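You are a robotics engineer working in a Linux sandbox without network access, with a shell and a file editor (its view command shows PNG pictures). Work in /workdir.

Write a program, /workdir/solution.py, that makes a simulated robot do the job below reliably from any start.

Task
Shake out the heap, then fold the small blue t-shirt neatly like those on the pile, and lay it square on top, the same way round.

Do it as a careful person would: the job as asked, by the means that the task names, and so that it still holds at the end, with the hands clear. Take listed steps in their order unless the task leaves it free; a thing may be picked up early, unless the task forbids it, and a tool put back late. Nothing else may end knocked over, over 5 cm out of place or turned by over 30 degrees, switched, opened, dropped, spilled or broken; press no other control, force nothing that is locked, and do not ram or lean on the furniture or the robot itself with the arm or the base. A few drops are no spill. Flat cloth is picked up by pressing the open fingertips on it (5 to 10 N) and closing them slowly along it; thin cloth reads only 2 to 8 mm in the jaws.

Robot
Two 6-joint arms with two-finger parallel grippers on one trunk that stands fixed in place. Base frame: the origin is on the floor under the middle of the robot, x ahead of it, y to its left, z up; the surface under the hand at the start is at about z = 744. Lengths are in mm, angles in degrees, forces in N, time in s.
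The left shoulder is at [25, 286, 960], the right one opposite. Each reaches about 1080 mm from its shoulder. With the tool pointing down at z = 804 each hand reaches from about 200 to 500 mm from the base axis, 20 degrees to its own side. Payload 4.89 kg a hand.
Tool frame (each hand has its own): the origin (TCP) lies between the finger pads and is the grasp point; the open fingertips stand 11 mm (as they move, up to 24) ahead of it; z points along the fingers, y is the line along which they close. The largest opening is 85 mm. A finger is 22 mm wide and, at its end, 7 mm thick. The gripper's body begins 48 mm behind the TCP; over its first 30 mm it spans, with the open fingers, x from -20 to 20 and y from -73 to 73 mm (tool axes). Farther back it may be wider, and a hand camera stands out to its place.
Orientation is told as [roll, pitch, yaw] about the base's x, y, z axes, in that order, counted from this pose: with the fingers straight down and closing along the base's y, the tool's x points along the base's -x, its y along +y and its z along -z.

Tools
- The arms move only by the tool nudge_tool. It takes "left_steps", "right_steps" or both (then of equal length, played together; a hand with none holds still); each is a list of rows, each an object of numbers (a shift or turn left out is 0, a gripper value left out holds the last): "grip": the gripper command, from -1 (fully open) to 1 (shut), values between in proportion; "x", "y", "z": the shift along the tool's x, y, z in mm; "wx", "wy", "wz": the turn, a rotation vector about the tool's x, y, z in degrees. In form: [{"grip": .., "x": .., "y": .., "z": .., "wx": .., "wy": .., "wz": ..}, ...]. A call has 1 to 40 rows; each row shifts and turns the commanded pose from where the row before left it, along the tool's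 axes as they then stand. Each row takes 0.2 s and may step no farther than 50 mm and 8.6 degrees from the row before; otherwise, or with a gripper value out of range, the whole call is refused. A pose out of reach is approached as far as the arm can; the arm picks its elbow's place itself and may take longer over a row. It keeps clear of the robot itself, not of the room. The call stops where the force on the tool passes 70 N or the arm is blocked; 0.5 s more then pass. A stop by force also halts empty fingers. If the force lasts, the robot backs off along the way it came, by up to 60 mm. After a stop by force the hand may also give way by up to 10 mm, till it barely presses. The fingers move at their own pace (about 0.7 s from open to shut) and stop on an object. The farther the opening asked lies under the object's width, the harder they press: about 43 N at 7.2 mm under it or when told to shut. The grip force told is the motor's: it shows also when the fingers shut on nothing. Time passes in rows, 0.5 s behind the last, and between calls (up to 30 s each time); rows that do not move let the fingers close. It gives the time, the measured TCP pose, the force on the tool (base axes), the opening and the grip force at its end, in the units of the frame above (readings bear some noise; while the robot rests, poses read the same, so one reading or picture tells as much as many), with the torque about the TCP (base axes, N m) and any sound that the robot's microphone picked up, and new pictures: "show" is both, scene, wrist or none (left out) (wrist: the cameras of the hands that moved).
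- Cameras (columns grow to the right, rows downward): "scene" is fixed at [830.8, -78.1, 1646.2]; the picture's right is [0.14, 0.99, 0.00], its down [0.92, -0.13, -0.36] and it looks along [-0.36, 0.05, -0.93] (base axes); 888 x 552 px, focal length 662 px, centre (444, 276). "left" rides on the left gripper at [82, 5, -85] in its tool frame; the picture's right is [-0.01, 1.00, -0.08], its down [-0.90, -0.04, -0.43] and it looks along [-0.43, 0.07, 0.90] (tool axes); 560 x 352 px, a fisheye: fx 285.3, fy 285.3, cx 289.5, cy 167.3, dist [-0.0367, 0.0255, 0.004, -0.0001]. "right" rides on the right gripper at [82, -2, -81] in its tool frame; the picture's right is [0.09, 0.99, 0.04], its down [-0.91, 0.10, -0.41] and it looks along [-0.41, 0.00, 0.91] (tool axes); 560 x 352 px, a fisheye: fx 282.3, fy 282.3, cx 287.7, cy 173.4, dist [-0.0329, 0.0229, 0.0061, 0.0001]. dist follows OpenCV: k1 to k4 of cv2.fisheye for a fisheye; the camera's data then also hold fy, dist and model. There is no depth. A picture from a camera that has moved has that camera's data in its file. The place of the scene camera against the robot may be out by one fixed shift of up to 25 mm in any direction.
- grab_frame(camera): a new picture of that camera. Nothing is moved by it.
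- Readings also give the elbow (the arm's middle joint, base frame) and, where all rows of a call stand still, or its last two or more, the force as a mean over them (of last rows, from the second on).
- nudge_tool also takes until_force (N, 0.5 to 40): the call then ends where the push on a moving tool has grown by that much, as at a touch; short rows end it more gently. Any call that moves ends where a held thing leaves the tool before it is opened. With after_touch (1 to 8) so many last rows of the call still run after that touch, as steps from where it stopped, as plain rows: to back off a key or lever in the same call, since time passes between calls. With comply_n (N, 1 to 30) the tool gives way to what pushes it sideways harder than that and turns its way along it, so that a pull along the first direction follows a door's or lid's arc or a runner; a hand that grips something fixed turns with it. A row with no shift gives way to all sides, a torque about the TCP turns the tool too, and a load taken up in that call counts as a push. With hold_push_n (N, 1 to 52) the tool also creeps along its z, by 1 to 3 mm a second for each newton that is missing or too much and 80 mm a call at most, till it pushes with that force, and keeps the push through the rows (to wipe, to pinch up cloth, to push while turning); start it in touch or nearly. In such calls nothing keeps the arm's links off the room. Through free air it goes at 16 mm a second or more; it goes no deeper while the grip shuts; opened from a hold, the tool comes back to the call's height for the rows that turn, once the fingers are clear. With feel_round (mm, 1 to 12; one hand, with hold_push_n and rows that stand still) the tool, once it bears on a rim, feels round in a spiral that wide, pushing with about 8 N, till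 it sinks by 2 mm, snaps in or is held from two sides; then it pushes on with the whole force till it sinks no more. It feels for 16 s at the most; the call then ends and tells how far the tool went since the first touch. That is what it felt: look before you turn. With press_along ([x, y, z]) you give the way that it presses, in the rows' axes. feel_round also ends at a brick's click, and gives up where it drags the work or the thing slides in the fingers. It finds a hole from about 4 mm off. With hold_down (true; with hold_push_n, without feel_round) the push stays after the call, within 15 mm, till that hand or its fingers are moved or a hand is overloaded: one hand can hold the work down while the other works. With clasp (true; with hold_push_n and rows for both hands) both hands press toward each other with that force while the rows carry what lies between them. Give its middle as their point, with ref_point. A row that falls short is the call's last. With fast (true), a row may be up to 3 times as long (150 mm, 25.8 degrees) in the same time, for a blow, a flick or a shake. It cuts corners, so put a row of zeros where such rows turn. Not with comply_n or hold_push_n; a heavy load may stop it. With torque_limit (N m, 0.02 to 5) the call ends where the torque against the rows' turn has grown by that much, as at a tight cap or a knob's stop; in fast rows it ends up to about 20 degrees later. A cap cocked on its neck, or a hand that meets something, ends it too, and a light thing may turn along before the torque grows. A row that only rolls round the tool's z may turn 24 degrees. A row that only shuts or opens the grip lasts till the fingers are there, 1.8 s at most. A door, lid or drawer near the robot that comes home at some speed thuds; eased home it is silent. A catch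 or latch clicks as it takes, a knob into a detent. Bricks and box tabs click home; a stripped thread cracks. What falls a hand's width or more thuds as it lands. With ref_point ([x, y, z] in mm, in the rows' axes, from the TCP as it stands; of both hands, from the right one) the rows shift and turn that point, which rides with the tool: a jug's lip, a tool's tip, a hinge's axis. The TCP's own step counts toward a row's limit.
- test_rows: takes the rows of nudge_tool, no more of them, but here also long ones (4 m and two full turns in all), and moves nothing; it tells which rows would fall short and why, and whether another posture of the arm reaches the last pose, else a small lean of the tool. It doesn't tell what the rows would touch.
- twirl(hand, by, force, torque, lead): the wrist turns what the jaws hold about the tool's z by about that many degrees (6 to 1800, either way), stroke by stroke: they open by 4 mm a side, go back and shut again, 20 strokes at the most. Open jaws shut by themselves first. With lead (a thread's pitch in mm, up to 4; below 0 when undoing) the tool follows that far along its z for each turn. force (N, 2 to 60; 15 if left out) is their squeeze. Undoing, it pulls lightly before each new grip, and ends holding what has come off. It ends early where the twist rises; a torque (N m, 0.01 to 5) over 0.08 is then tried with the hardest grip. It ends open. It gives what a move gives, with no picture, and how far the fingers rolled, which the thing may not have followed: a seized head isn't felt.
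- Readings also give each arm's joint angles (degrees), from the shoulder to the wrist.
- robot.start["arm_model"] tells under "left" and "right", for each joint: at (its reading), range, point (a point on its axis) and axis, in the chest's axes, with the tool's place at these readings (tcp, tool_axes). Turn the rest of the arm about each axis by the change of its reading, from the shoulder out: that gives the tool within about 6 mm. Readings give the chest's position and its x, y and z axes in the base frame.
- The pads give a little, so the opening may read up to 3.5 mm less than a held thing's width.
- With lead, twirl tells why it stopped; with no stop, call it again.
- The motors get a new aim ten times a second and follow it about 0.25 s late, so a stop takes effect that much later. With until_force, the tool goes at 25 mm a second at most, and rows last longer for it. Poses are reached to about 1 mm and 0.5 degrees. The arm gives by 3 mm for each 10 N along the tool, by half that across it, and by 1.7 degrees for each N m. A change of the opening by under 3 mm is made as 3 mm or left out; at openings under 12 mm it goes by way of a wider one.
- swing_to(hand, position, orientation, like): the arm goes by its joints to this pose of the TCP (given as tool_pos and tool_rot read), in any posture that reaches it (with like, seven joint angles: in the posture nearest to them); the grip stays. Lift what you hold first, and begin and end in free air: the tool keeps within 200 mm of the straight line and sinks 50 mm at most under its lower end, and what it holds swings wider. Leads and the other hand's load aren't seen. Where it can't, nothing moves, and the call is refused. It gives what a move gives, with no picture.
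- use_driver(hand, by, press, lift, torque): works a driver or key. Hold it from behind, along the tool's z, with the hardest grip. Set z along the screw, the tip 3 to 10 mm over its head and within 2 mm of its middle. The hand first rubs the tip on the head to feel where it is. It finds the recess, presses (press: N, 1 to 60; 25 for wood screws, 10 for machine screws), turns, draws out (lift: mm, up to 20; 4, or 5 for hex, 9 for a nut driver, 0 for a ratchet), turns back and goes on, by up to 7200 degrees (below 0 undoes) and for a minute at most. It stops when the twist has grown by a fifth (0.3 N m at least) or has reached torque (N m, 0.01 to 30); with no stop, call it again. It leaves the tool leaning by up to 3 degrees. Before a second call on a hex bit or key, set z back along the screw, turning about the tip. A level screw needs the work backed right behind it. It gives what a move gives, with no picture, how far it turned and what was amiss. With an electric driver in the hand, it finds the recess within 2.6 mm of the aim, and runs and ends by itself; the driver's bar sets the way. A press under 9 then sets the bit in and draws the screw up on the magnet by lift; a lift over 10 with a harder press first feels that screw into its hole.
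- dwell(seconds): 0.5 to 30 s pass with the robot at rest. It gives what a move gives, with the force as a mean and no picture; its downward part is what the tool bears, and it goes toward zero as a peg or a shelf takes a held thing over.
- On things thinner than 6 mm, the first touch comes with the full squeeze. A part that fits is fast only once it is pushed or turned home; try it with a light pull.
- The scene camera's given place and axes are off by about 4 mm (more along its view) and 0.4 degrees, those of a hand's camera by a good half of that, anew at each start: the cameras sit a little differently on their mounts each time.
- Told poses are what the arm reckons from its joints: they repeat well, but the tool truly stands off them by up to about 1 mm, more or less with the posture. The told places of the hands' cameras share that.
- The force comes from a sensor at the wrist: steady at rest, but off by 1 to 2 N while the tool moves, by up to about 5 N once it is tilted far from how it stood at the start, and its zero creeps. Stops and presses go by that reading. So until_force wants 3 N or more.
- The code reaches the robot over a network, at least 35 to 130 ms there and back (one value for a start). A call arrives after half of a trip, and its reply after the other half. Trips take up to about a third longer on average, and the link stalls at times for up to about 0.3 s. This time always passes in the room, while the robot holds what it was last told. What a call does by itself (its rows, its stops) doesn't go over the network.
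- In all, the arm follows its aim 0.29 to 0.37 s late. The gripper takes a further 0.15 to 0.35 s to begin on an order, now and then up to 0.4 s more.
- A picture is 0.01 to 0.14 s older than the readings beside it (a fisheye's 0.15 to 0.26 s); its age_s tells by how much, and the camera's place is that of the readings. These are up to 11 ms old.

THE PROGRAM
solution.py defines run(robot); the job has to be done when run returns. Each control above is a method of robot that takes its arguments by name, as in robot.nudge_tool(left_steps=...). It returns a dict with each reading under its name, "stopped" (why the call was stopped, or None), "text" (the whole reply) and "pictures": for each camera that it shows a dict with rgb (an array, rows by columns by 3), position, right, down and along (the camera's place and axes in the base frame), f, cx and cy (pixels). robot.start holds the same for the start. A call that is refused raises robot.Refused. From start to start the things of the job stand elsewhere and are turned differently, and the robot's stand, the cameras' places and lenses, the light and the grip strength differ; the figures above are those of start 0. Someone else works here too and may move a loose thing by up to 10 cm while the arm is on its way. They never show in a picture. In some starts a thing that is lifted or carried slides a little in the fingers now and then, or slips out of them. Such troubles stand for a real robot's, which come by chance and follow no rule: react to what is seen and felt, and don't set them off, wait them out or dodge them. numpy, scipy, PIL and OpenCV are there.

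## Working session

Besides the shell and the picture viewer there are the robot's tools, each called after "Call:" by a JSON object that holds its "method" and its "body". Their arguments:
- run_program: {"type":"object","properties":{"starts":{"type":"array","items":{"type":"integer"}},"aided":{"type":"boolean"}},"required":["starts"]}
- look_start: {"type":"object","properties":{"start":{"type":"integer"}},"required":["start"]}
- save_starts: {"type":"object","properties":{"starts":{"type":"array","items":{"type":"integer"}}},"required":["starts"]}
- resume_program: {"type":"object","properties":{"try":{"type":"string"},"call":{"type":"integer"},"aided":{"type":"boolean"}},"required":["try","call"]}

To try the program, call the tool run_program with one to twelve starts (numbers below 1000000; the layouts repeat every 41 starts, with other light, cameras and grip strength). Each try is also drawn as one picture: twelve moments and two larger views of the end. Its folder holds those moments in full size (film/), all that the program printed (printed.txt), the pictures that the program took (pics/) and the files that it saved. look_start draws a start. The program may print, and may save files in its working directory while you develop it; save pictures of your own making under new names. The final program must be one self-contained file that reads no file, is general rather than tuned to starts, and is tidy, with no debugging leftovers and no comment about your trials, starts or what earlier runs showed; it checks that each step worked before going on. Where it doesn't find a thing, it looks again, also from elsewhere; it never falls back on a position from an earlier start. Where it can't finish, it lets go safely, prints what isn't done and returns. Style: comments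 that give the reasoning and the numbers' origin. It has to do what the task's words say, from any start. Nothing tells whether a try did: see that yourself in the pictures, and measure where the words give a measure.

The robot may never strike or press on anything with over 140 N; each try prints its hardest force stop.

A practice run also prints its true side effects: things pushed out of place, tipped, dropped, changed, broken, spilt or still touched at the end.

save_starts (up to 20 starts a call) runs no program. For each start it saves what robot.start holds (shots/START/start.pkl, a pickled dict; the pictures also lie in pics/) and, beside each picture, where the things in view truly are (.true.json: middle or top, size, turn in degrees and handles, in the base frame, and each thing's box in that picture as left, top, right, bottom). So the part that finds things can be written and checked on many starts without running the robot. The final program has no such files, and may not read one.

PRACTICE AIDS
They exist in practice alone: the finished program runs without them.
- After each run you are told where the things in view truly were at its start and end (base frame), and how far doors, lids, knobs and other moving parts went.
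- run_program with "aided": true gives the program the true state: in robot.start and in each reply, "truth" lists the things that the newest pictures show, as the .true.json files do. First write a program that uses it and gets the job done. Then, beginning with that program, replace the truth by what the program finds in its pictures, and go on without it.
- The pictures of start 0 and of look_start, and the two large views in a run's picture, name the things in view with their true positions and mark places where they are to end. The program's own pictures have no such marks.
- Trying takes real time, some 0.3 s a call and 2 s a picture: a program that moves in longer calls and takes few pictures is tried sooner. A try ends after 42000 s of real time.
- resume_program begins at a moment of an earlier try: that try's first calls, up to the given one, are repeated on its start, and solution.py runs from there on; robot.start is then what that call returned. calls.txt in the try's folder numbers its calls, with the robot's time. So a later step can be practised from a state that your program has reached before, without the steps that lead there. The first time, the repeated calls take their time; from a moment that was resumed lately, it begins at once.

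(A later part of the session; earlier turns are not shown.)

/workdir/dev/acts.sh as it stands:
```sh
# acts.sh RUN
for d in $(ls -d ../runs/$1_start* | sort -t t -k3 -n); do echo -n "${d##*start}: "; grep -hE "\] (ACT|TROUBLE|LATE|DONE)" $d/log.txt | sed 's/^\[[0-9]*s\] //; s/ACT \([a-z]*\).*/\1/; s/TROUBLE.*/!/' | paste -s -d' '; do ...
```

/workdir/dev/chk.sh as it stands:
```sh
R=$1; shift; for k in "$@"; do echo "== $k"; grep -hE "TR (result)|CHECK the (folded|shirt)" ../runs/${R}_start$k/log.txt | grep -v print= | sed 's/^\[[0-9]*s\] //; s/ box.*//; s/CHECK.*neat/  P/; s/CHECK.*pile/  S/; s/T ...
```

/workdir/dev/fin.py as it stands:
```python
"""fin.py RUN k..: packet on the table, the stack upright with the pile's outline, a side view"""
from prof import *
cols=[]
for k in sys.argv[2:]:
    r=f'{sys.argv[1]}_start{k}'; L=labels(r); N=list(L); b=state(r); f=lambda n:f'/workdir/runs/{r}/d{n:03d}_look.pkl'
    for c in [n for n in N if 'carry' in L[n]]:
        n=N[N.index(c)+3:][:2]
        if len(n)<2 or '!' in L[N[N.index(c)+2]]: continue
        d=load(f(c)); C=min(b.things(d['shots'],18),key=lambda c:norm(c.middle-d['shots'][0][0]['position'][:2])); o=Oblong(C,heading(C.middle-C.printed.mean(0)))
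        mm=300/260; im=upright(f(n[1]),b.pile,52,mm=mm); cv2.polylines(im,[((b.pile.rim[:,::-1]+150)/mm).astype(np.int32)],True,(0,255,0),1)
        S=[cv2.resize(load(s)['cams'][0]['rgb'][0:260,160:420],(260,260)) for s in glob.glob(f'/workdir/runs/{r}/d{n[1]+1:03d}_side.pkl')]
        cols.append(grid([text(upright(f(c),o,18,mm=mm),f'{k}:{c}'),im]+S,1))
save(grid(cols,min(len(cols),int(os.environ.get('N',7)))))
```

Call:
{"method": "run_program", "body": {"starts": [82,83,84,85,86,87,88,89,94,97,99,101], "aided": true}}

```text
start 82: the program ran to its end; ended at 440 s after 243 calls; force stops 0; side effects: none; picture: runs/014_start82/film.png
truly, at the start (base frame, mm): small blue t-shirt middle [744.0, 37.0, 779.0], its own corners (two of the hem, then the upper outer ends) [[754.0, 80.0, 746.0], [770.0, 29.0, 746.0], [745.0, -79.0, 745.0], [689.0, 81.0, 745.0]], the middle of its top edge [741.0, 7.0, 801.0], 18% lying open; folded small t-shirt middle [420.0, -51.0, 774.0]; guest towel middle [453.0, -498.0, 963.0], its own corners [[451.0, -349.0, 856.0], [432.0, -636.0, 860.0], [454.0, -634.0, 861.0], [472.0, -357.0, 866.0]], 7% lying open; folded small t-shirt middle [412.0, -49.0, 754.0]
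truly, at the end (base frame, mm): small blue t-shirt middle [419.0, -48.0, 799.0], its own corners (two of the hem, then the upper outer ends) [[506.0, -115.0, 789.0], [457.0, -137.0, 794.0], [470.0, -60.0, 805.0], [392.0, -111.0, 806.0]], the middle of its top edge [466.0, -130.0, 811.0], 26% lying open; folded small t-shirt middle [420.0, -50.0, 774.0]; folded small t-shirt middle [411.0, -49.0, 754.0]
The shirt lies folded on the pile.

start 83: the program ran to its end; ended at 343 s after 189 calls; force stops 0; side effects: none; picture: runs/014_start83/film.png
truly, at the start (base frame, mm): small blue t-shirt middle [713.0, 82.0, 774.0], its own corners (two of the hem, then the upper outer ends) [[785.0, 93.0, 746.0], [751.0, 104.0, 746.0], [665.0, 23.0, 745.0], [791.0, 13.0, 745.0]], the middle of its top edge [709.0, 59.0, 746.0], 22% lying open; guest towel middle [483.0, -454.0, 963.0], its own corners [[472.0, -306.0, 855.0], [471.0, -594.0, 860.0], [492.0, -591.0, 861.0], [493.0, -312.0, 866.0]], 7% lying open; hand towel middle [742.0, -500.0, 943.0], its own corners [[742.0, -359.0, 815.0], [733.0, -638.0, 821.0], [743.0, -632.0, 822.0], [749.0, -364.0, 826.0]], 6% lying open; wash cloth middle [662.0, -356.0, 775.0], its own corners [[660.0, -259.0, 712.0], [643.0, -448.0, 718.0], [681.0, -446.0, 722.0], [669.0, -258.0, 728.0]], 12% lying open
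truly, at the end (base frame, mm): small blue t-shirt middle [367.0, 8.0, 798.0], its own corners (two of the hem, then the upper outer ends) [[460.0, 27.0, 790.0], [469.0, 3.0, 792.0], [403.0, 41.0, 794.0], [381.0, -31.0, 806.0]], the middle of its top edge [461.0, 4.0, 804.0], 25% lying open; folded small t-shirt middle [374.0, 0.0, 774.0]; folded small t-shirt middle [369.0, -6.0, 754.0]
truly, parts that move: brown gift box right inner wall turns from 90 (shut) to 0 (open) degrees: 0 at the start, 0 to 0 on the way, 0 at the end
The shirt lies folded on the pile.

start 84: the program ran to its end; ended at 936 s after 491 calls; force stops 0; side effects: none; picture: runs/014_start84/film.png
truly, at the start (base frame, mm): small blue t-shirt middle [730.0, -72.0, 761.0], its own corners (two of the hem, then the upper outer ends) [[680.0, -75.0, 734.0], [729.0, -108.0, 734.0], [774.0, -150.0, 750.0], [740.0, 20.0, 734.0]], the middle of its top edge [811.0, -161.0, 742.0], 22% lying open; folded small t-shirt middle [414.0, -56.0, 763.0]; guest towel middle [439.0, -517.0, 952.0], its own corners [[442.0, -369.0, 844.0], [414.0, -655.0, 849.0], [435.0, -654.0, 849.0], [462.0, -377.0, 855.0]], 7% lying open; folded small t-shirt middle [408.0, -61.0, 743.0]
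truly, at the end (base frame, mm): small blue t-shirt middle [412.0, -46.0, 785.0], its own corners (two of the hem, then the upper outer ends) [[510.0, -30.0, 787.0], [486.0, -77.0, 796.0], [462.0, -8.0, 786.0], [440.0, -105.0, 790.0]], the middle of its top edge [507.0, -69.0, 782.0], 25% lying open; folded small t-shirt middle [414.0, -56.0, 762.0]; folded small t-shirt middle [407.0, -61.0, 742.0]
A step failed: the shirt is not square on the pile (wider 21).
The shirt lies folded on the pile.

start 85: the program ran to its end; ended at 348 s after 187 calls; force stops 0; side effects: none; picture: runs/014_start85/film.png
truly, at the start (base frame, mm): small blue t-shirt middle [768.0, 41.0, 777.0], its own corners (two of the hem, then the upper outer ends) [[847.0, 43.0, 747.0], [775.0, 37.0, 747.0], [722.0, 141.0, 747.0], [820.0, -37.0, 747.0]], the middle of its top edge [685.0, 67.0, 750.0], 20% lying open; folded small t-shirt middle [381.0, -41.0, 775.0]; folded small t-shirt middle [375.0, -47.0, 755.0]; guest towel middle [502.0, -482.0, 965.0], its own corners [[495.0, -334.0, 857.0], [487.0, -621.0, 861.0], [509.0, -619.0, 862.0], [516.0, -340.0, 867.0]], 7% lying open
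truly, at the end (base frame, mm): small blue t-shirt middle [372.0, -42.0, 799.0], its own corners (two of the hem, then the upper outer ends) [[482.0, -28.0, 798.0], [460.0, -48.0, 813.0], [416.0, -9.0, 796.0], [377.0, -102.0, 802.0]], the middle of its top edge [470.0, -61.0, 808.0], 25% lying open; folded small t-shirt middle [381.0, -41.0, 774.0]; folded small t-shirt middle [375.0, -47.0, 755.0]
The shirt lies folded on the pile.

start 86: the program ran to its end; ended at 384 s after 208 calls; force stops 0; side effects: none; picture: runs/014_start86/film.png
truly, at the start (base frame, mm): small blue t-shirt middle [739.0, 133.0, 775.0], its own corners (two of the hem, then the upper outer ends) [[661.0, 127.0, 745.0], [732.0, 138.0, 745.0], [791.0, 37.0, 744.0], [683.0, 209.0, 744.0]], the middle of its top edge [824.0, 113.0, 748.0], 21% lying open; folded small t-shirt middle [432.0, 24.0, 773.0]; folded small t-shirt middle [430.0, 16.0, 753.0]; guest towel middle [501.0, -424.0, 962.0], its own corners [[484.0, -277.0, 854.0], [495.0, -564.0, 859.0], [516.0, -560.0, 860.0], [506.0, -282.0, 865.0]], 7% lying open; wash cloth middle [676.0, -319.0, 774.0], its own corners [[671.0, -222.0, 711.0], [661.0, -411.0, 717.0], [699.0, -408.0, 721.0], [679.0, -220.0, 727.0]], 12% lying open
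truly, at the end (base frame, mm): small blue t-shirt middle [432.0, 8.0, 802.0], its own corners (two of the hem, then the upper outer ends) [[484.0, 82.0, 789.0], [542.0, 15.0, 789.0], [433.0, -15.0, 799.0], [468.0, 27.0, 802.0]], the middle of its top edge [525.0, 60.0, 793.0], 27% lying open; folded small t-shirt middle [432.0, 24.0, 773.0]; folded small t-shirt middle [430.0, 16.0, 753.0]
The shirt lies folded on the pile.

start 87: the program ran to its end; ended at 1322 s after 733 calls; force stops 0; side effects: none; picture: runs/014_start87/film.png
truly, at the start (base frame, mm): small blue t-shirt middle [782.0, 85.0, 775.0], its own corners (two of the hem, then the upper outer ends) [[734.0, 104.0, 747.0], [738.0, 80.0, 751.0], [831.0, 8.0, 745.0], [694.0, 74.0, 745.0]], the middle of its top edge [813.0, 87.0, 746.0], 18% lying open; guest towel middle [575.0, -459.0, 963.0], its own corners [[550.0, -313.0, 856.0], [577.0, -599.0, 860.0], [598.0, -594.0, 861.0], [572.0, -317.0, 866.0]], 7% lying open; folded small t-shirt middle [445.0, -3.0, 774.0]; folded small t-shirt middle [440.0, -9.0, 754.0]
truly, at the end (base frame, mm): small blue t-shirt middle [437.0, -1.0, 798.0], its own corners (two of the hem, then the upper outer ends) [[516.0, 19.0, 809.0], [547.0, -24.0, 792.0], [488.0, 22.0, 796.0], [445.0, -44.0, 799.0]], the middle of its top edge [529.0, 6.0, 804.0], 27% lying open; folded small t-shirt middle [445.0, -4.0, 773.0]; folded small t-shirt middle [439.0, -10.0, 754.0]
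A step failed: the shirt is not square on the pile (wider 24).
A step failed: the cloth is not in the jaws.
A step failed: the cloth is not in the jaws.
A step failed: the shirt is not square on the pile (wider 22).
The shirt lies folded on the pile.

start 88: the program ran to its end; ended at 597 s after 322 calls; force stops 0; side effects: none; picture: runs/014_start88/film.png
truly, at the start (base frame, mm): small blue t-shirt middle [748.0, 151.0, 771.0], its own corners (two of the hem, then the upper outer ends) [[670.0, 142.0, 741.0], [741.0, 155.0, 741.0], [804.0, 57.0, 741.0], [688.0, 225.0, 741.0]], the middle of its top edge [833.0, 135.0, 745.0], 21% lying open; folded small t-shirt middle [410.0, 42.0, 770.0]; folded small t-shirt middle [409.0, 34.0, 749.0]; guest towel middle [533.0, -415.0, 959.0], its own corners [[510.0, -269.0, 851.0], [532.0, -555.0, 856.0], [553.0, -550.0, 856.0], [531.0, -273.0, 861.0]], 7% lying open
truly, at the end (base frame, mm): small blue t-shirt middle [407.0, 35.0, 793.0], its own corners (two of the hem, then the upper outer ends) [[494.0, 103.0, 782.0], [533.0, 36.0, 790.0], [422.0, 44.0, 785.0], [453.0, 11.0, 798.0]], the middle of its top edge [490.0, 85.0, 794.0], 27% lying open; folded small t-shirt middle [410.0, 42.0, 769.0]; folded small t-shirt middle [409.0, 34.0, 749.0]
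A step failed: the first fold is uneven (collar -21).
The shirt lies folded on the pile.

start 89: the program ran to its end; ended at 337 s after 188 calls; force stops 0; side effects: none; picture: runs/014_start89/film.png
truly, at the start (base frame, mm): small blue t-shirt middle [796.0, 142.0, 774.0], its own corners (two of the hem, then the upper outer ends) [[873.0, 156.0, 744.0], [803.0, 139.0, 744.0], [735.0, 234.0, 744.0], [859.0, 72.0, 744.0]], the middle of its top edge [710.0, 154.0, 748.0], 20% lying open; guest towel middle [614.0, -416.0, 962.0], its own corners [[583.0, -271.0, 854.0], [621.0, -556.0, 859.0], [641.0, -550.0, 859.0], [605.0, -274.0, 864.0]], 7% lying open; folded small t-shirt middle [453.0, 37.0, 773.0]; folded small t-shirt middle [446.0, 32.0, 753.0]; wash cloth middle [779.0, -295.0, 774.0], its own corners [[764.0, -198.0, 710.0], [772.0, -388.0, 716.0], [809.0, -382.0, 720.0], [772.0, -197.0, 727.0]], 12% lying open
truly, at the end (base frame, mm): small blue t-shirt middle [452.0, 41.0, 795.0], its own corners (two of the hem, then the upper outer ends) [[560.0, 68.0, 787.0], [554.0, 12.0, 790.0], [498.0, 84.0, 792.0], [496.0, -19.0, 797.0]], the middle of its top edge [552.0, 24.0, 791.0], 26% lying open; folded small t-shirt middle [452.0, 37.0, 772.0]; folded small t-shirt middle [446.0, 32.0, 752.0]
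The shirt lies folded on the pile.

start 94: the program ran to its end; ended at 410 s after 226 calls; force stops 0; side effects: none; picture: runs/014_start94/film.png
truly, at the start (base frame, mm): small blue t-shirt middle [765.0, 17.0, 771.0], its own corners (two of the hem, then the upper outer ends) [[753.0, -15.0, 744.0], [736.0, 35.0, 744.0], [777.0, 138.0, 746.0], [817.0, -96.0, 743.0]], the middle of its top edge [770.0, 78.0, 767.0], 22% lying open; folded small t-shirt middle [389.0, -26.0, 772.0]; folded small t-shirt middle [383.0, -31.0, 752.0]; guest towel middle [472.0, -480.0, 961.0], its own corners [[468.0, -331.0, 853.0], [454.0, -619.0, 858.0], [476.0, -616.0, 859.0], [489.0, -338.0, 864.0]], 7% lying open
truly, at the end (base frame, mm): small blue t-shirt middle [383.0, -23.0, 794.0], its own corners (two of the hem, then the upper outer ends) [[490.0, -30.0, 807.0], [492.0, -50.0, 799.0], [420.0, 2.0, 790.0], [405.0, -80.0, 799.0]], the middle of its top edge [479.0, -28.0, 808.0], 27% lying open; folded small t-shirt middle [387.0, -26.0, 771.0]; folded small t-shirt middle [382.0, -32.0, 752.0]
The shirt lies folded on the pile.

start 97: the program ran to its end; ended at 4682 s after 2878 calls; force stops 0; side effects: none; picture: runs/014_start97/film.png
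truly, at the start (base frame, mm): small blue t-shirt middle [736.0, 107.0, 764.0], its own corners (two of the hem, then the upper outer ends) [[657.0, 103.0, 734.0], [729.0, 111.0, 734.0], [785.0, 9.0, 733.0], [681.0, 184.0, 733.0]], the middle of its top edge [819.0, 85.0, 737.0], 21% lying open; guest towel middle [481.0, -443.0, 951.0], its own corners [[469.0, -296.0, 843.0], [471.0, -583.0, 848.0], [492.0, -580.0, 849.0], [490.0, -301.0, 854.0]], 7% lying open; wash cloth middle [659.0, -343.0, 763.0], its own corners [[657.0, -246.0, 700.0], [641.0, -435.0, 706.0], [679.0, -433.0, 710.0], [665.0, -245.0, 716.0]], 12% lying open; hand towel middle [741.0, -486.0, 931.0], its own corners [[739.0, -345.0, 804.0], [733.0, -625.0, 809.0], [744.0, -618.0, 810.0], [746.0, -350.0, 815.0]], 6% lying open; folded small t-shirt middle [474.0, 4.0, 762.0]; folded small t-shirt middle [476.0, -4.0, 742.0]
truly, at the end (base frame, mm): small blue t-shirt middle [481.0, -7.0, 785.0], its own corners (two of the hem, then the upper outer ends) [[503.0, 86.0, 784.0], [606.0, 7.0, 741.0], [552.0, 30.0, 788.0], [527.0, 6.0, 786.0]], the middle of its top edge [521.0, 72.0, 789.0], 28% lying open; folded small t-shirt middle [474.0, 3.0, 761.0]; folded small t-shirt middle [476.0, -5.0, 742.0]; wash cloth middle [659.0, -343.0, 763.0], its own corners [[657.0, -246.0, 700.0], [641.0, -435.0, 706.0], [679.0, -433.0, 710.0], [665.0, -245.0, 716.0]], 12% lying open; guest towel middle [481.0, -443.0, 951.0], its own corners [[469.0, -296.0, 843.0], [471.0, -583.0, 848.0], [492.0, -580.0, 849.0], [490.0, -301.0, 854.0]], 7% lying open; hand towel middle [741.0, -486.0, 931.0], its own corners [[739.0, -345.0, 804.0], [733.0, -625.0, 809.0], [744.0, -618.0, 810.0], [746.0, -350.0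, 815.0]], 6% lying open
 the cloth is not in the jaws.
A step failed: the cloth is not in the jaws.
A step failed: the shirt did not come to lie flat.
A step failed: the cloth is not in the jaws.
A step failed: the cloth is not in the jaws.
A step failed: the cloth is not in the jaws.
A step failed: the cloth is not in the jaws.
A step failed: the cloth is not in the jaws.
A step failed: the cloth is not in the jaws.
A step failed: the cloth is not in the jaws.
A step failed: the cloth is not in the jaws.
A step failed: the cloth is not in the jaws.
A step failed: the cloth is not in the jaws.
A step failed: the cloth is not in the jaws.
A step failed: the cloth is not in the jaws.
A step failed: the cloth is not in the jaws.
A step failed: the cloth is not in the jaws.
A step failed: the cloth is not in the jaws.
A step failed: the cloth is not in the jaws.
A step failed: the shirt did not come to lie flat.
A step failed: the cloth is not in the jaws.
A step failed: the cloth is not in the jaws.
A step failed: the cloth is not in the jaws.
A step failed: the cloth is not in the jaws.
A step failed: the cloth is not in the jaws.
A step failed: the cloth is not in the jaws.
A step failed: the cloth is not in the jaws.
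A step failed: the cloth is not in the jaws.
A step failed: the cloth is not in the jaws.
A step failed: the cloth is not in the jaws.
A step failed: the cloth is not in the jaws.
A step failed: the cloth is not in the jaws.
A step failed: the cloth is not in the jaws.
A step failed: the cloth is not in the jaws.
A step failed: the cloth is not in the jaws.
A step failed: the cloth is not in the jaws.
A step failed: the shirt did not come to lie flat.
A step failed: the cloth is not in the jaws.
A step failed: the cloth is not in the jaws.
A step failed: the cloth is not in the jaws.
A step failed: the cloth is not in the jaws.
A step failed: the cloth is not in the jaws.
A step failed: the cloth is not in the jaws.
A step failed: the cloth is not in the jaws.
A step failed: the cloth is not in the jaws.
A step failed: the cloth is not in the jaws.
A step failed: the cloth is not in the jaws.
A step failed: the cloth is not in the jaws.
A step failed: the cloth is not in the jaws.
A step failed: the cloth is not in the jaws.
A step failed: the cloth is not in the jaws.
A step failed: the cloth is not in the jaws.
A step failed: the cloth is not in the jaws.
A step failed: the shirt did not come to lie flat.
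Not done: the shirt does not lie neatly folded on the pile.

start 99: the program ran to its end; ended at 2652 s after 1497 calls; force stops 0; side effects: none; picture: runs/014_start99/film.png
truly, at the start (base frame, mm): small blue t-shirt middle [752.0, 93.0, 777.0], its own corners (two of the hem, then the upper outer ends) [[761.0, 136.0, 744.0], [779.0, 85.0, 744.0], [758.0, -23.0, 744.0], [696.0, 134.0, 744.0]], the middle of its top edge [751.0, 63.0, 799.0], 18% lying open; folded small t-shirt middle [442.0, -4.0, 773.0]; folded small t-shirt middle [442.0, -12.0, 753.0]; guest towel middle [483.0, -453.0, 962.0], its own corners [[475.0, -305.0, 854.0], [467.0, -592.0, 859.0], [489.0, -589.0, 859.0], [496.0, -311.0, 865.0]], 7% lying open
truly, at the end (base frame, mm): small blue t-shirt middle [442.0, -7.0, 796.0], its own corners (two of the hem, then the upper outer ends) [[494.0, 66.0, 794.0], [530.0, 25.0, 795.0], [481.0, 47.0, 792.0], [494.0, -20.0, 800.0]], the middle of its top edge [520.0, 56.0, 790.0], 26% lying open; folded small t-shirt middle [442.0, -4.0, 772.0]; folded small t-shirt middle [442.0, -13.0, 752.0]
A step failed: stopped in row 6 (right hand): the held thing left the tool; the commanded pose is now the measured one.
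A step failed: the shirt is not square on the pile (overhang 26, wider 30).
A step failed: the shirt is not square on the pile (wider 21).
A step failed: the shirt is not square on the pile (overhang 20).
A step failed: the cloth is not in the jaws.
A step failed: the cloth is not in the jaws.
A step failed: the cloth is not in the jaws.
A step failed: the cloth is not in the jaws.
A step failed: the cloth is not in the jaws.
A step failed: the cloth is not in the jaws.
A step failed: the cloth is not in the jaws.
A step failed: the cloth is not in the jaws.
A step failed: the cloth is not in the jaws.
A step failed: the cloth is not in the jaws.
A step failed: the cloth is not in the jaws.
A step failed: the cloth is not in the jaws.
A step failed: the cloth is not in the jaws.
A step failed: the cloth is not in the jaws.
A step failed: the cloth is not in the jaws.
A step failed: the cloth is not in the jaws.
A step failed: the shirt did not come to lie flat.
A step failed: the cloth is not in the jaws.
A step failed: the cloth is not in the jaws.
A step failed: the cloth is not in the jaws.
The shirt lies folded on the pile.

start 101: the program ran to its end; ended at 456 s after 244 calls; force stops 0; side effects: none; picture: runs/014_start101/film.png
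truly, at the start (base frame, mm): small blue t-shirt middle [751.0, 104.0, 762.0], its own corners (two of the hem, then the upper outer ends) [[801.0, 58.0, 736.0], [775.0, 27.0, 736.0], [713.0, -22.0, 739.0], [707.0, 163.0, 735.0]], the middle of its top edge [719.0, 89.0, 771.0], 20% lying open; guest towel middle [527.0, -435.0, 953.0], its own corners [[511.0, -287.0, 846.0], [519.0, -575.0, 850.0], [540.0, -571.0, 851.0], [532.0, -292.0, 856.0]], 7% lying open; folded small t-shirt middle [499.0, 34.0, 764.0]; folded small t-shirt middle [492.0, 31.0, 744.0]
truly, at the end (base frame, mm): small blue t-shirt middle [494.0, 41.0, 789.0], its own corners (two of the hem, then the upper outer ends) [[589.0, 8.0, 800.0], [577.0, -8.0, 788.0], [545.0, 60.0, 784.0], [488.0, -22.0, 796.0]], the middle of its top edge [582.0, -1.0, 802.0], 24% lying open; folded small t-shirt middle [499.0, 34.0, 764.0]; folded small t-shirt middle [492.0, 31.0, 744.0]
The shirt lies folded on the pile.
```

```bash
cd /workdir/dev; export OMP_NUM_THREADS=1; sh acts.sh 014 | cut -c1-420; sh chk.sh 014 82 83 84 85 86 87 88 89 94 97 99 101 | sed 's/   P/\n     P/g'; N=7 python3 fin.py 014 82 83 84 85 86 87 88 89 94 97 99 101
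```

```text
82: draw rough rough swap hem swap hem first second half carry DONE 440.2
83: draw rough swap hem first second half carry DONE 342.9
84: draw rough rough swap hem swap hem first second half carry ! draw draw rough rough swap hem swap hem first second half carry DONE 935.4
85: draw rough swap hem first second half carry DONE 347.4
86: draw rough rough swap hem first second half carry DONE 384.4
87: draw draw rough swap hem first second half carry ! draw ! draw ! draw draw rough rough swap hem swap hem first second half carry ! draw draw rough rough swap hem swap hem first second half carry DONE 1322.2
88: draw rough rough swap hem first ! draw rough rough swap hem first second half carry DONE 597.4
89: draw rough swap hem first second half carry DONE 337.4
94: draw rough swap hem swap hem first second half carry DONE 409.8
97: draw rough rough rough draw rough swap hem swap hem first second half carry ! draw ! draw ! draw ! draw ! draw ! draw ! draw ! draw ! draw ! draw ! draw ! draw ! draw ! draw ! draw ! draw ! ! draw ! draw ! draw ! draw ! draw ! draw ! draw ! draw ! draw ! draw ! draw ! draw ! draw ! draw ! draw ! draw ! ! draw ! draw ! draw ! draw ! draw ! draw ! draw ! draw ! draw ! draw ! draw ! draw ! draw ! draw ! draw ! draw 
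99: draw rough rough swap hem swap hem first ! draw rough rough swap hem swap hem first second half carry ! draw draw rough rough swap hem first second half carry ! draw draw rough swap hem swap hem first second half carry ! draw ! draw ! draw ! draw ! draw ! draw ! draw ! draw ! draw ! draw ! draw ! draw ! draw ! draw ! draw ! draw ! ! draw ! draw ! draw ! draw draw rough rough swap hem swap hem first second half ca
101: draw rough rough swap hem swap hem first second half carry DONE 455.8
== 82	  P length=-8 width=-11 taper=-1 bulge=4 fill=97 front=-1 aside=-1   S height=31 overhang=10 longer=-1 wider=15 along=-5 aside=-1  top 88 hem [[108, 32, 45], [97, -20, 50] [[97, -9, 67], [3, 1, 55]]
== 83	  P length=-10 width=-8 taper=-1 bulge=6 fill=98 front=-4 aside=4   S height=31 overhang=7 longer=-4 wider=5 along=-7 aside=7  top 76 hem [[87, 26, 46], [95, 2, 48] [[87, 3, 60], [-7, 8, 54]]
== 84	  P length=-6 width=0 taper=-3 bulge=5 fill=97 front=3 aside=-5   S height=31 overhang=16 longer=-6 wider=21! along=4 aside=-3
     P length=-1 width=-6 taper=-7 bulge=3 fill=97 front=4 aside=-6   S height=31 overhang=9 longer=3 wider=8 along=4 aside=1  top 73 hem [[90, 47, 54], [77, -4, 63] [[95, 8, 49], [-2, 10, 52]]
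== 85	  P length=-9 width=-13 taper=-14 bulge=5 fill=96 front=-8 aside=1   S height=34 overhang=9 longer=5 wider=6 along=-8 aside=2  top 81 hem [[101, 21, 52], [80, -1, 67] [[91, -13, 62], [-8, 0, 53]]
== 86	  P length=-12 width=1 taper=3 bulge=3 fill=97 front=-2 aside=4   S height=42 overhang=15 longer=4 wider=17 along=-11 aside=3  top 96 hem [[80, 21, 45], [91, -67, 45] [[102, -20, 49], [-5, -12, 58]]
== 87	  P length=-12 width=-3 taper=-21 bulge=5 fill=99 front=-11 aside=11   S height=35 overhang=14 longer=-4 wider=24! along=-12 aside=13
     P length=-12 width=7 taper=-0 bulge=2 fill=97 front=-3 aside=-2   S height=33 overhang=14 longer=-5 wider=22! along=-5 aside=-1
     P length=0 width=5 taper=0 bulge=4 fill=95 front=6 aside=-1   S height=33 overhang=9 longer=-5 wider=16 along=-5 aside=2  top 81 hem [[74, 23, 65], [104, -20, 48] [[87, 10, 60], [-5, 4, 54]]
== 88	  P length=-9 width=-5 taper=-27 bulge=4 fill=98 front=-1 aside=7   S height=33 overhang=12 longer=0 wider=16 along=-9 aside=12  top 86 hem [[105, 7, 42], [103, -71, 50] [[92, -6, 54], [-5, -5, 53]]
== 89	  P length=-19 width=-13 taper=-3 bulge=4 fill=99 front=5 aside=1   S height=32 overhang=6 longer=0 wider=5 along=2 aside=2  top 74 hem [[105, 43, 44], [104, -14, 47] [[101, -2, 48], [0, 5, 52]]
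== 94	  P length=-14 width=-9 taper=-9 bulge=10 fill=100 front=-7 aside=3   S height=33 overhang=6 longer=1 wider=9 along=-10 aside=9  top 75 hem [[106, 9, 65], [110, -11, 57] [[95, 9, 66], [-1, 2, 52]]
== 97	  P length=1 width=-2 taper=7 bulge=3 fill=95 front=-2 aside=-2   S height=34 overhang=54! longer=1 wider=65! along=-4 aside=4
== 99	  P length=-18 width=-5 taper=1 bulge=3 fill=98 front=11 aside=-10   S height=31 overhang=26! longer=5 wider=30! along=1 aside=-7
     P length=-0 width=-2 taper=13 bulge=3 fill=94 front=1 aside=-5   S height=33 overhang=15 longer=2 wider=21! along=-3 aside=1
     P length=1 width=-3 taper=1 bulge=2 fill=95 front=9 aside=-3   S height=31 overhang=20! longer=5 wider=17 along=9 aside=-3
     P length=4 width=-2 taper=14 bulge=2 fill=94 front=13 aside=-7   S height=29 overhang=17 longer=1 wider=17 along=11 aside=-3  top 76 hem [[86, 22, 51], [87, -33, 52] [[99, -2, 47], [-1, 0, 53]]
== 101	  P length=-19 width=-11 taper=-4 bulge=10 fill=99 front=10 aside=0   S height=35 overhang=0 longer=-3 wider=-7 along=-1 aside=7  top 82 hem [[96, 11, 65], [91, -9, 53] [[93, 0, 67], [-5, 4, 54]]
```

View /workdir/pics/m0.png

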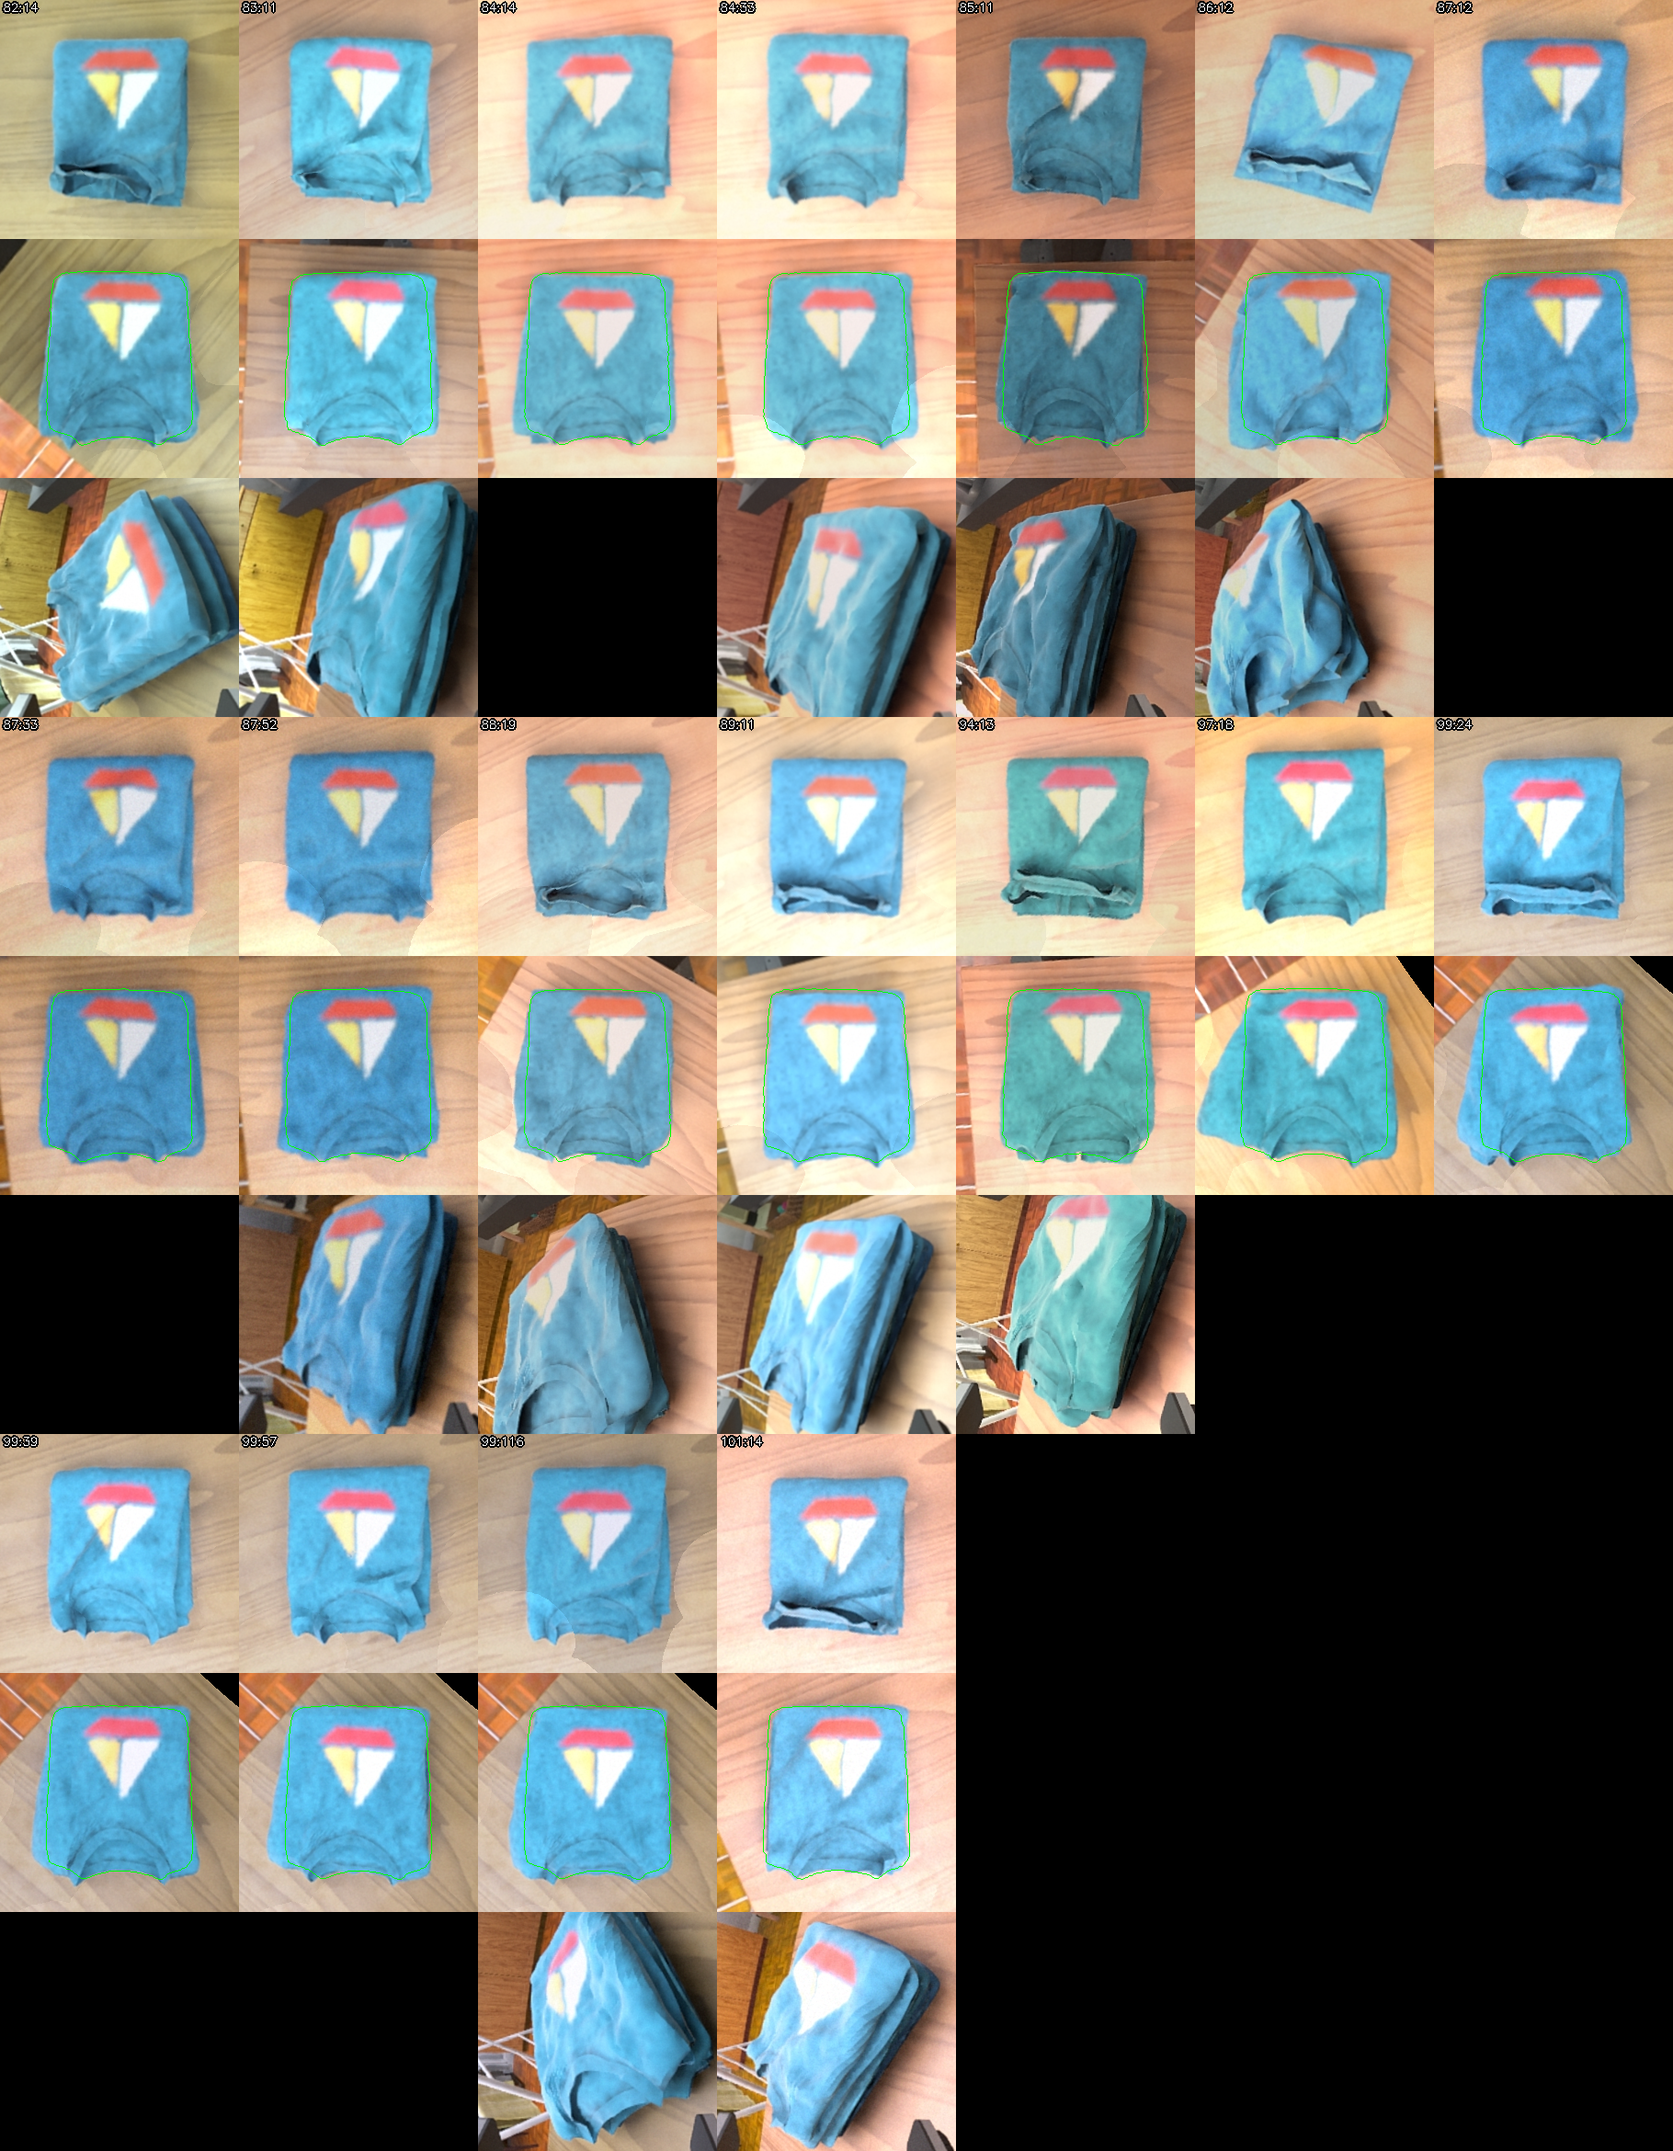

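```bash
cd /workdir/dev; export OMP_NUM_THREADS=1; for k in 97 99 87 84; do echo "== $k"; awk '/not square on the pile \(/ && /TROUBLE/ {c=48} c>0 {c--; if ($0 ~ /clk|TROUBLE|ACT|plan/) print}' ../runs/014_start$k/log.txt | grep -A7 "ACT draw" | cut -c1-150 | head -18; done; cat close.py; ls ../runs/014_start97/pics | head -60 | tail -20
```

```text
== 97
[4245s] ACT draw 621.6
[4246s] plan (5, [[[616, -79, 732, 0, -3, -84], [150, -60, 1080, 0, 0, 60]], [[490, 760, 742, 0, 0, -84], [150, -60, 1080, 0, 0, 60]]])
[4249s]   clk 627.0 n=16  L [616.3, -79.5, 803.5, 0.5, -2.9, -84.2] F[-0.1, 0.7, 1.1] w40.3 R [149.9, -59.8, 1080.5, 0.5, 0.1, 60.0] F[-0.6, 1.4, 0.3]
[4257s]   clk 629.0 n=2  L [615.7, -80.5, 758.7, 0.5, -2.8, -84.2] F[-0.3, 0.6, 0.9] w40.3 
[4282s]   clk 631.5 n=8 {'until_force': 5} L [616.2, -80.1, 731.6, 0.5, -2.8, -84.2] F[0.0, 0.1, 1.1] w40.3 stopped in row 8 (left hand): the force on
[4306s]   clk 633.9 n=5 {'hold_push_n': 7} L [616.3, -80.3, 732.7, 0.4, -2.8, -84.1] F[0.6, 0.5, 5.1] w0.0 
[4306s] TROUBLE the cloth is not in the jaws Traceback (most recent call last):
== 99
[5598s] ACT draw 796.0
[5599s] plan (2, [[[396, -45, 793, 0, 0, -50], [150, -60, 1080, 0, 0, 60]], [[490, 760, 753, 0, 0, -50], [150, -60, 1080, 0, 0, 60]]])
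[5602s]   clk 800.3 n=15  L [396.4, -46.1, 862.9, -0.2, 0.2, -49.6] F[-0.4, 0.0, 0.1] w50.5 R [149.7, -59.4, 1079.5, -0.0, 0.1, 60.2] F[0.0, 0.1, 0.4]
[5614s]   clk 802.3 n=6  L [396.9, -45.9, 792.5, -0.1, 0.1, -49.5] F[-0.5, 0.1, 0.5] w50.5 
[5683s]   clk 805.7 n=1  L [396.9, -45.6, 792.4, -0.1, 0.1, -49.5] F[-0.3, 0.4, 0.9] w6.0 
[5739s]   clk 809.7 n=16  L [560.3, 330.4, 1302.8, -0.1, 0.2, -49.5] F[-0.3, 0.3, -1.3] w5.5 
[5788s]   clk 812.9 n=12 {'fast': True} L [560.2, 330.3, 1303.0, -0.2, -0.1, -49.5] F[-0.3, 0.3, -1.0] w5.5 
[5850s]   clk 817.2 n=18  L [486.8, 758.7, 754.3, -0.1, -0.1, -49.5] F[-0.2, -1.7, 3.2] w5.5 
--
[5929s] ACT draw 827.7
[5930s] plan (2, [[[440, 555, 743, 0, 0, -39], [150, -60, 1080, 0, 0, 60]], [[490, 760, 753, 0, 0, -39], [150, -60, 1080, 0, 0, 60]]])
[5932s]   clk 830.6 n=8  L [439.7, 554.3, 813.2, 0.1, 0.1, -38.8] F[0.6, 0.5, 0.0] w40.0 R [150.1, -59.9, 1079.9, 0.2, -0.3, 59.7] F[0.5, 0.4, 0.6] w2
[10961s] TROUBLE the shirt is not square on the pile (wider 21) Traceback (most recent call last):
[10964s]   clk 1166.8 n=1  L [530.1, -19.3, 1041.5, 4.1, 0.3, 0.1] F[0.1, 0.6, -0.1] w26.0 R [150.0, -59.8, 1080.3, 0.0, 0.0, 60.2] F[0.3, 0.0, 0.5] w
[10965s]   clk 1168.4 n=4  L [451.8, -6.7, 1053.5, -24.1, 0.1, -0.0] F[0.0, -0.5, 0.7] w85.2 R [150.1, -59.9, 1079.0, 0.0, 0.0, 59.7] F[0.3, 0.7, 0.7]
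[10968s]   clk 1171.3 n=4  L [509.8, -6.7, 1082.5, 4.0, -0.1, -0.1] F[-0.4, 0.6, 0.3] w85.2 R [150.3, -60.2, 1080.1, 0.0, 0.0, 60.2] F[0.1, 0.4, 0.8] 
[10973s]   clk 1175.9 n=12  L [478.1, 480.2, 1133.1, -24.0, -0.2, 0.3] F[-0.2, -0.2, 0.8] w85.2 R [150.3, -60.2, 1080.1, 0.1, 0.1, 59.7] F[0.0, 0.4, 0
--
== 87
[2633s] ACT draw 367.2
[2635s] plan (292, [[[526, -189, 744, -3, -35, 84], [150, -60, 1080, 0, 0, 60]], [[490, 760, 754, 0, 0, 84], [150, -60, 1080, 0, 0, 60]]])
[2638s]   clk 372.4 n=17  L [526.0, -188.3, 813.2, 8.3, -42.3, 84.1] F[-0.5, 0.0, -0.8] w40.2 R [149.6, -60.1, 1080.2, 0.3, 0.3, 60.1] F[0.2, 1.2, -0.
[2645s]   clk 373.5 n=2  L [526.8, -188.2, 767.5, -3.0, -34.4, 84.4] F[-0.7, 0.0, -1.0] w40.2 
[2682s]   clk 375.9 n=8 {'until_force': 5} L [526.9, -188.8, 743.1, -2.8, -34.4, 84.5] F[-0.7, -1.5, -1.0] w40.2 stopped in row 8 (left hand): the for
[2732s]   clk 378.8 n=5 {'hold_push_n': 7} L [526.2, -195.4, 733.2, -2.9, -34.4, 84.5] F[-0.4, -0.1, -1.1] w0.0 
[2732s] TROUBLE the cloth is not in the jaws Traceback (most recent call last):
[6562s] TROUBLE the shirt is not square on the pile (wider 22) Traceback (most recent call last):
--
[6595s] ACT draw 888.6
[6595s] plan (4, [[[382, -5, 792, 0, 0, -90], [150, -60, 1080, 0, 0, 60]], [[490, 760, 754, 0, 0, -90], [150, -60, 1080, 0, 0, 60]]])
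[6599s]   clk 893.6 n=15  L [383.2, -4.8, 862.7, -0.1, -0.0, -89.6] F[-0.3, 0.1, 0.0] w50.4 R [149.8, -60.0, 1080.0, 0.0, 0.0, 60.0] F[1.2, 0.5, -0.6]
[6661s]   clk 896.4 n=6  L [382.8, -4.5, 792.1, -0.1, -0.0, -89.6] F[-0.2, -0.2, 0.9] w50.4 
[6895s]   clk 902.1 n=1  L [382.0, -5.4, 791.6, 0.0, 0.0, -89.6] F[0.4, 0.3, 1.1] w3.8 
[7034s]   clk 906.0 n=16  L [560.3, 329.3, 1304.3, 0.0, -0.2, -89.6] F[-0.4, -0.1, -0.8] w3.8 
[7107s]   clk 909.1 n=12 {'fast': True} L [560.4, 329.4, 1303.6, -0.1, 0.1, -89.5] F[0.0, -0.4, -0.9] w3.8 
[7236s]   clk 913.4 n=18  L [488.6, 759.8, 755.4, 0.0, -0.1, -89.5] F[-0.2, -1.7, 2.8] w3.8 
== 84
[3381s] ACT draw 486.2
[3382s] plan (4, [[[353, -43, 779, 0, 0, 77], [150, -60, 1080, 0, 0, 60]], [[490, 760, 743, 0, 0, 77], [150, -60, 1080, 0, 0, 60]]])
[3385s]   clk 491.3 n=15  L [354.9, -42.9, 849.0, -0.0, -0.1, 77.7] F[-0.6, 0.0, -1.5] w50.4 R [150.2, -59.7, 1080.1, 0.2, -0.0, 59.7] F[-0.3, 0.6, -0
[3412s]   clk 494.2 n=6  L [354.0, -42.9, 779.5, -0.0, -0.1, 77.7] F[-0.5, -0.7, 0.1] w50.4 
[3461s]   clk 496.9 n=1  L [354.0, -43.0, 779.6, 0.1, -0.1, 77.7] F[-0.4, -1.0, -0.1] w3.5 
[3519s]   clk 501.1 n=17  L [559.6, 330.7, 1292.5, 0.1, -0.1, 77.7] F[-0.2, 0.1, -2.1] w3.5 
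[3582s]   clk 504.3 n=12 {'fast': True} L [560.0, 330.3, 1292.3, 0.1, -0.1, 77.7] F[-0.5, 0.4, -1.4] w3.5 
[3623s]   clk 508.6 n=18  L [489.6, 760.1, 742.9, 0.1, -0.2, 77.7] F[-0.6, -0.5, 1.8] w3.5 
"""close.py RUN COLS R k:n k:n ... : sharp close-ups of looks"""
from stages import *
def sharp(f,r=150,mm=0.8,marks=True,at=None,lv=6):
    d=load(f); lv=d.get('level',d['table']+lv); v=TopView(d['shots'],lv); eye=d['shots'][0][0]['position'][:2]
    c=at if at is not None else min([(p.min(0)+p.max(0))/2 for p in [v.points[m] for m in v.cloths()]],key=lambda c:norm(c-eye))
    n=int(2*r/mm); g=np.moveaxis(np.indices((n,n)),0,-1)*mm+c-r; P=np.dstack([g,np.full((n,n),lv)]); best=np.zeros((n,n)); im=np.zeros((n,n,3),np.uint8)
    for cam,poses in d['shots']:
        p=project(cam,P); q=sample(TopView.clear_part(cam,poses),p); im[q>best]=cv2.remap(cam['rgb'],*np.moveaxis(p.astype(np.float32),-1,0),cv2.INTER_CUBIC)[q>best]; best=np.maximum(best,q*4)
    t=d['truth'].get('shirt')
    if t and marks:
        for p,col in zip(t['own_corners']+[t['neck']],[(255,0,0),(255,0,255),(255,255,0),(255,255,255),(0,255,0)]): cv2.circle(im,tuple(int(x) for x in ((np.array(p[:2])-c+r)/mm)[::-1]),2,col,-1)
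    return text(im,re.sub(r'.*start(\d+)/d0*(\d+)_.*',r'\1:\2 ',f))
if __name__=='__main__':
    r=float(sys.argv[3]); n=int(sys.argv[2])
    save(grid([sharp(glob.glob(f'/workdir/runs/{sys.argv[1]}_start{a.split(":")[0]}/d{int(a.split(":")[1]):03d}_look.pkl')[0],r,2*r*n/1800) for a in sys.argv[4:]],n))
1023_left.json
1023_left.png
1026_left.json
1026_left.png
1029_left.json
1029_left.png
1032_left.json
1032_left.png
1035_left.json
1035_left.png
1046_left.json
1046_left.png
1049_left.json
1049_left.png
1052_left.json
1052_left.png
1055_left.json
1055_left.png
1058_left.json
1058_left.png
```

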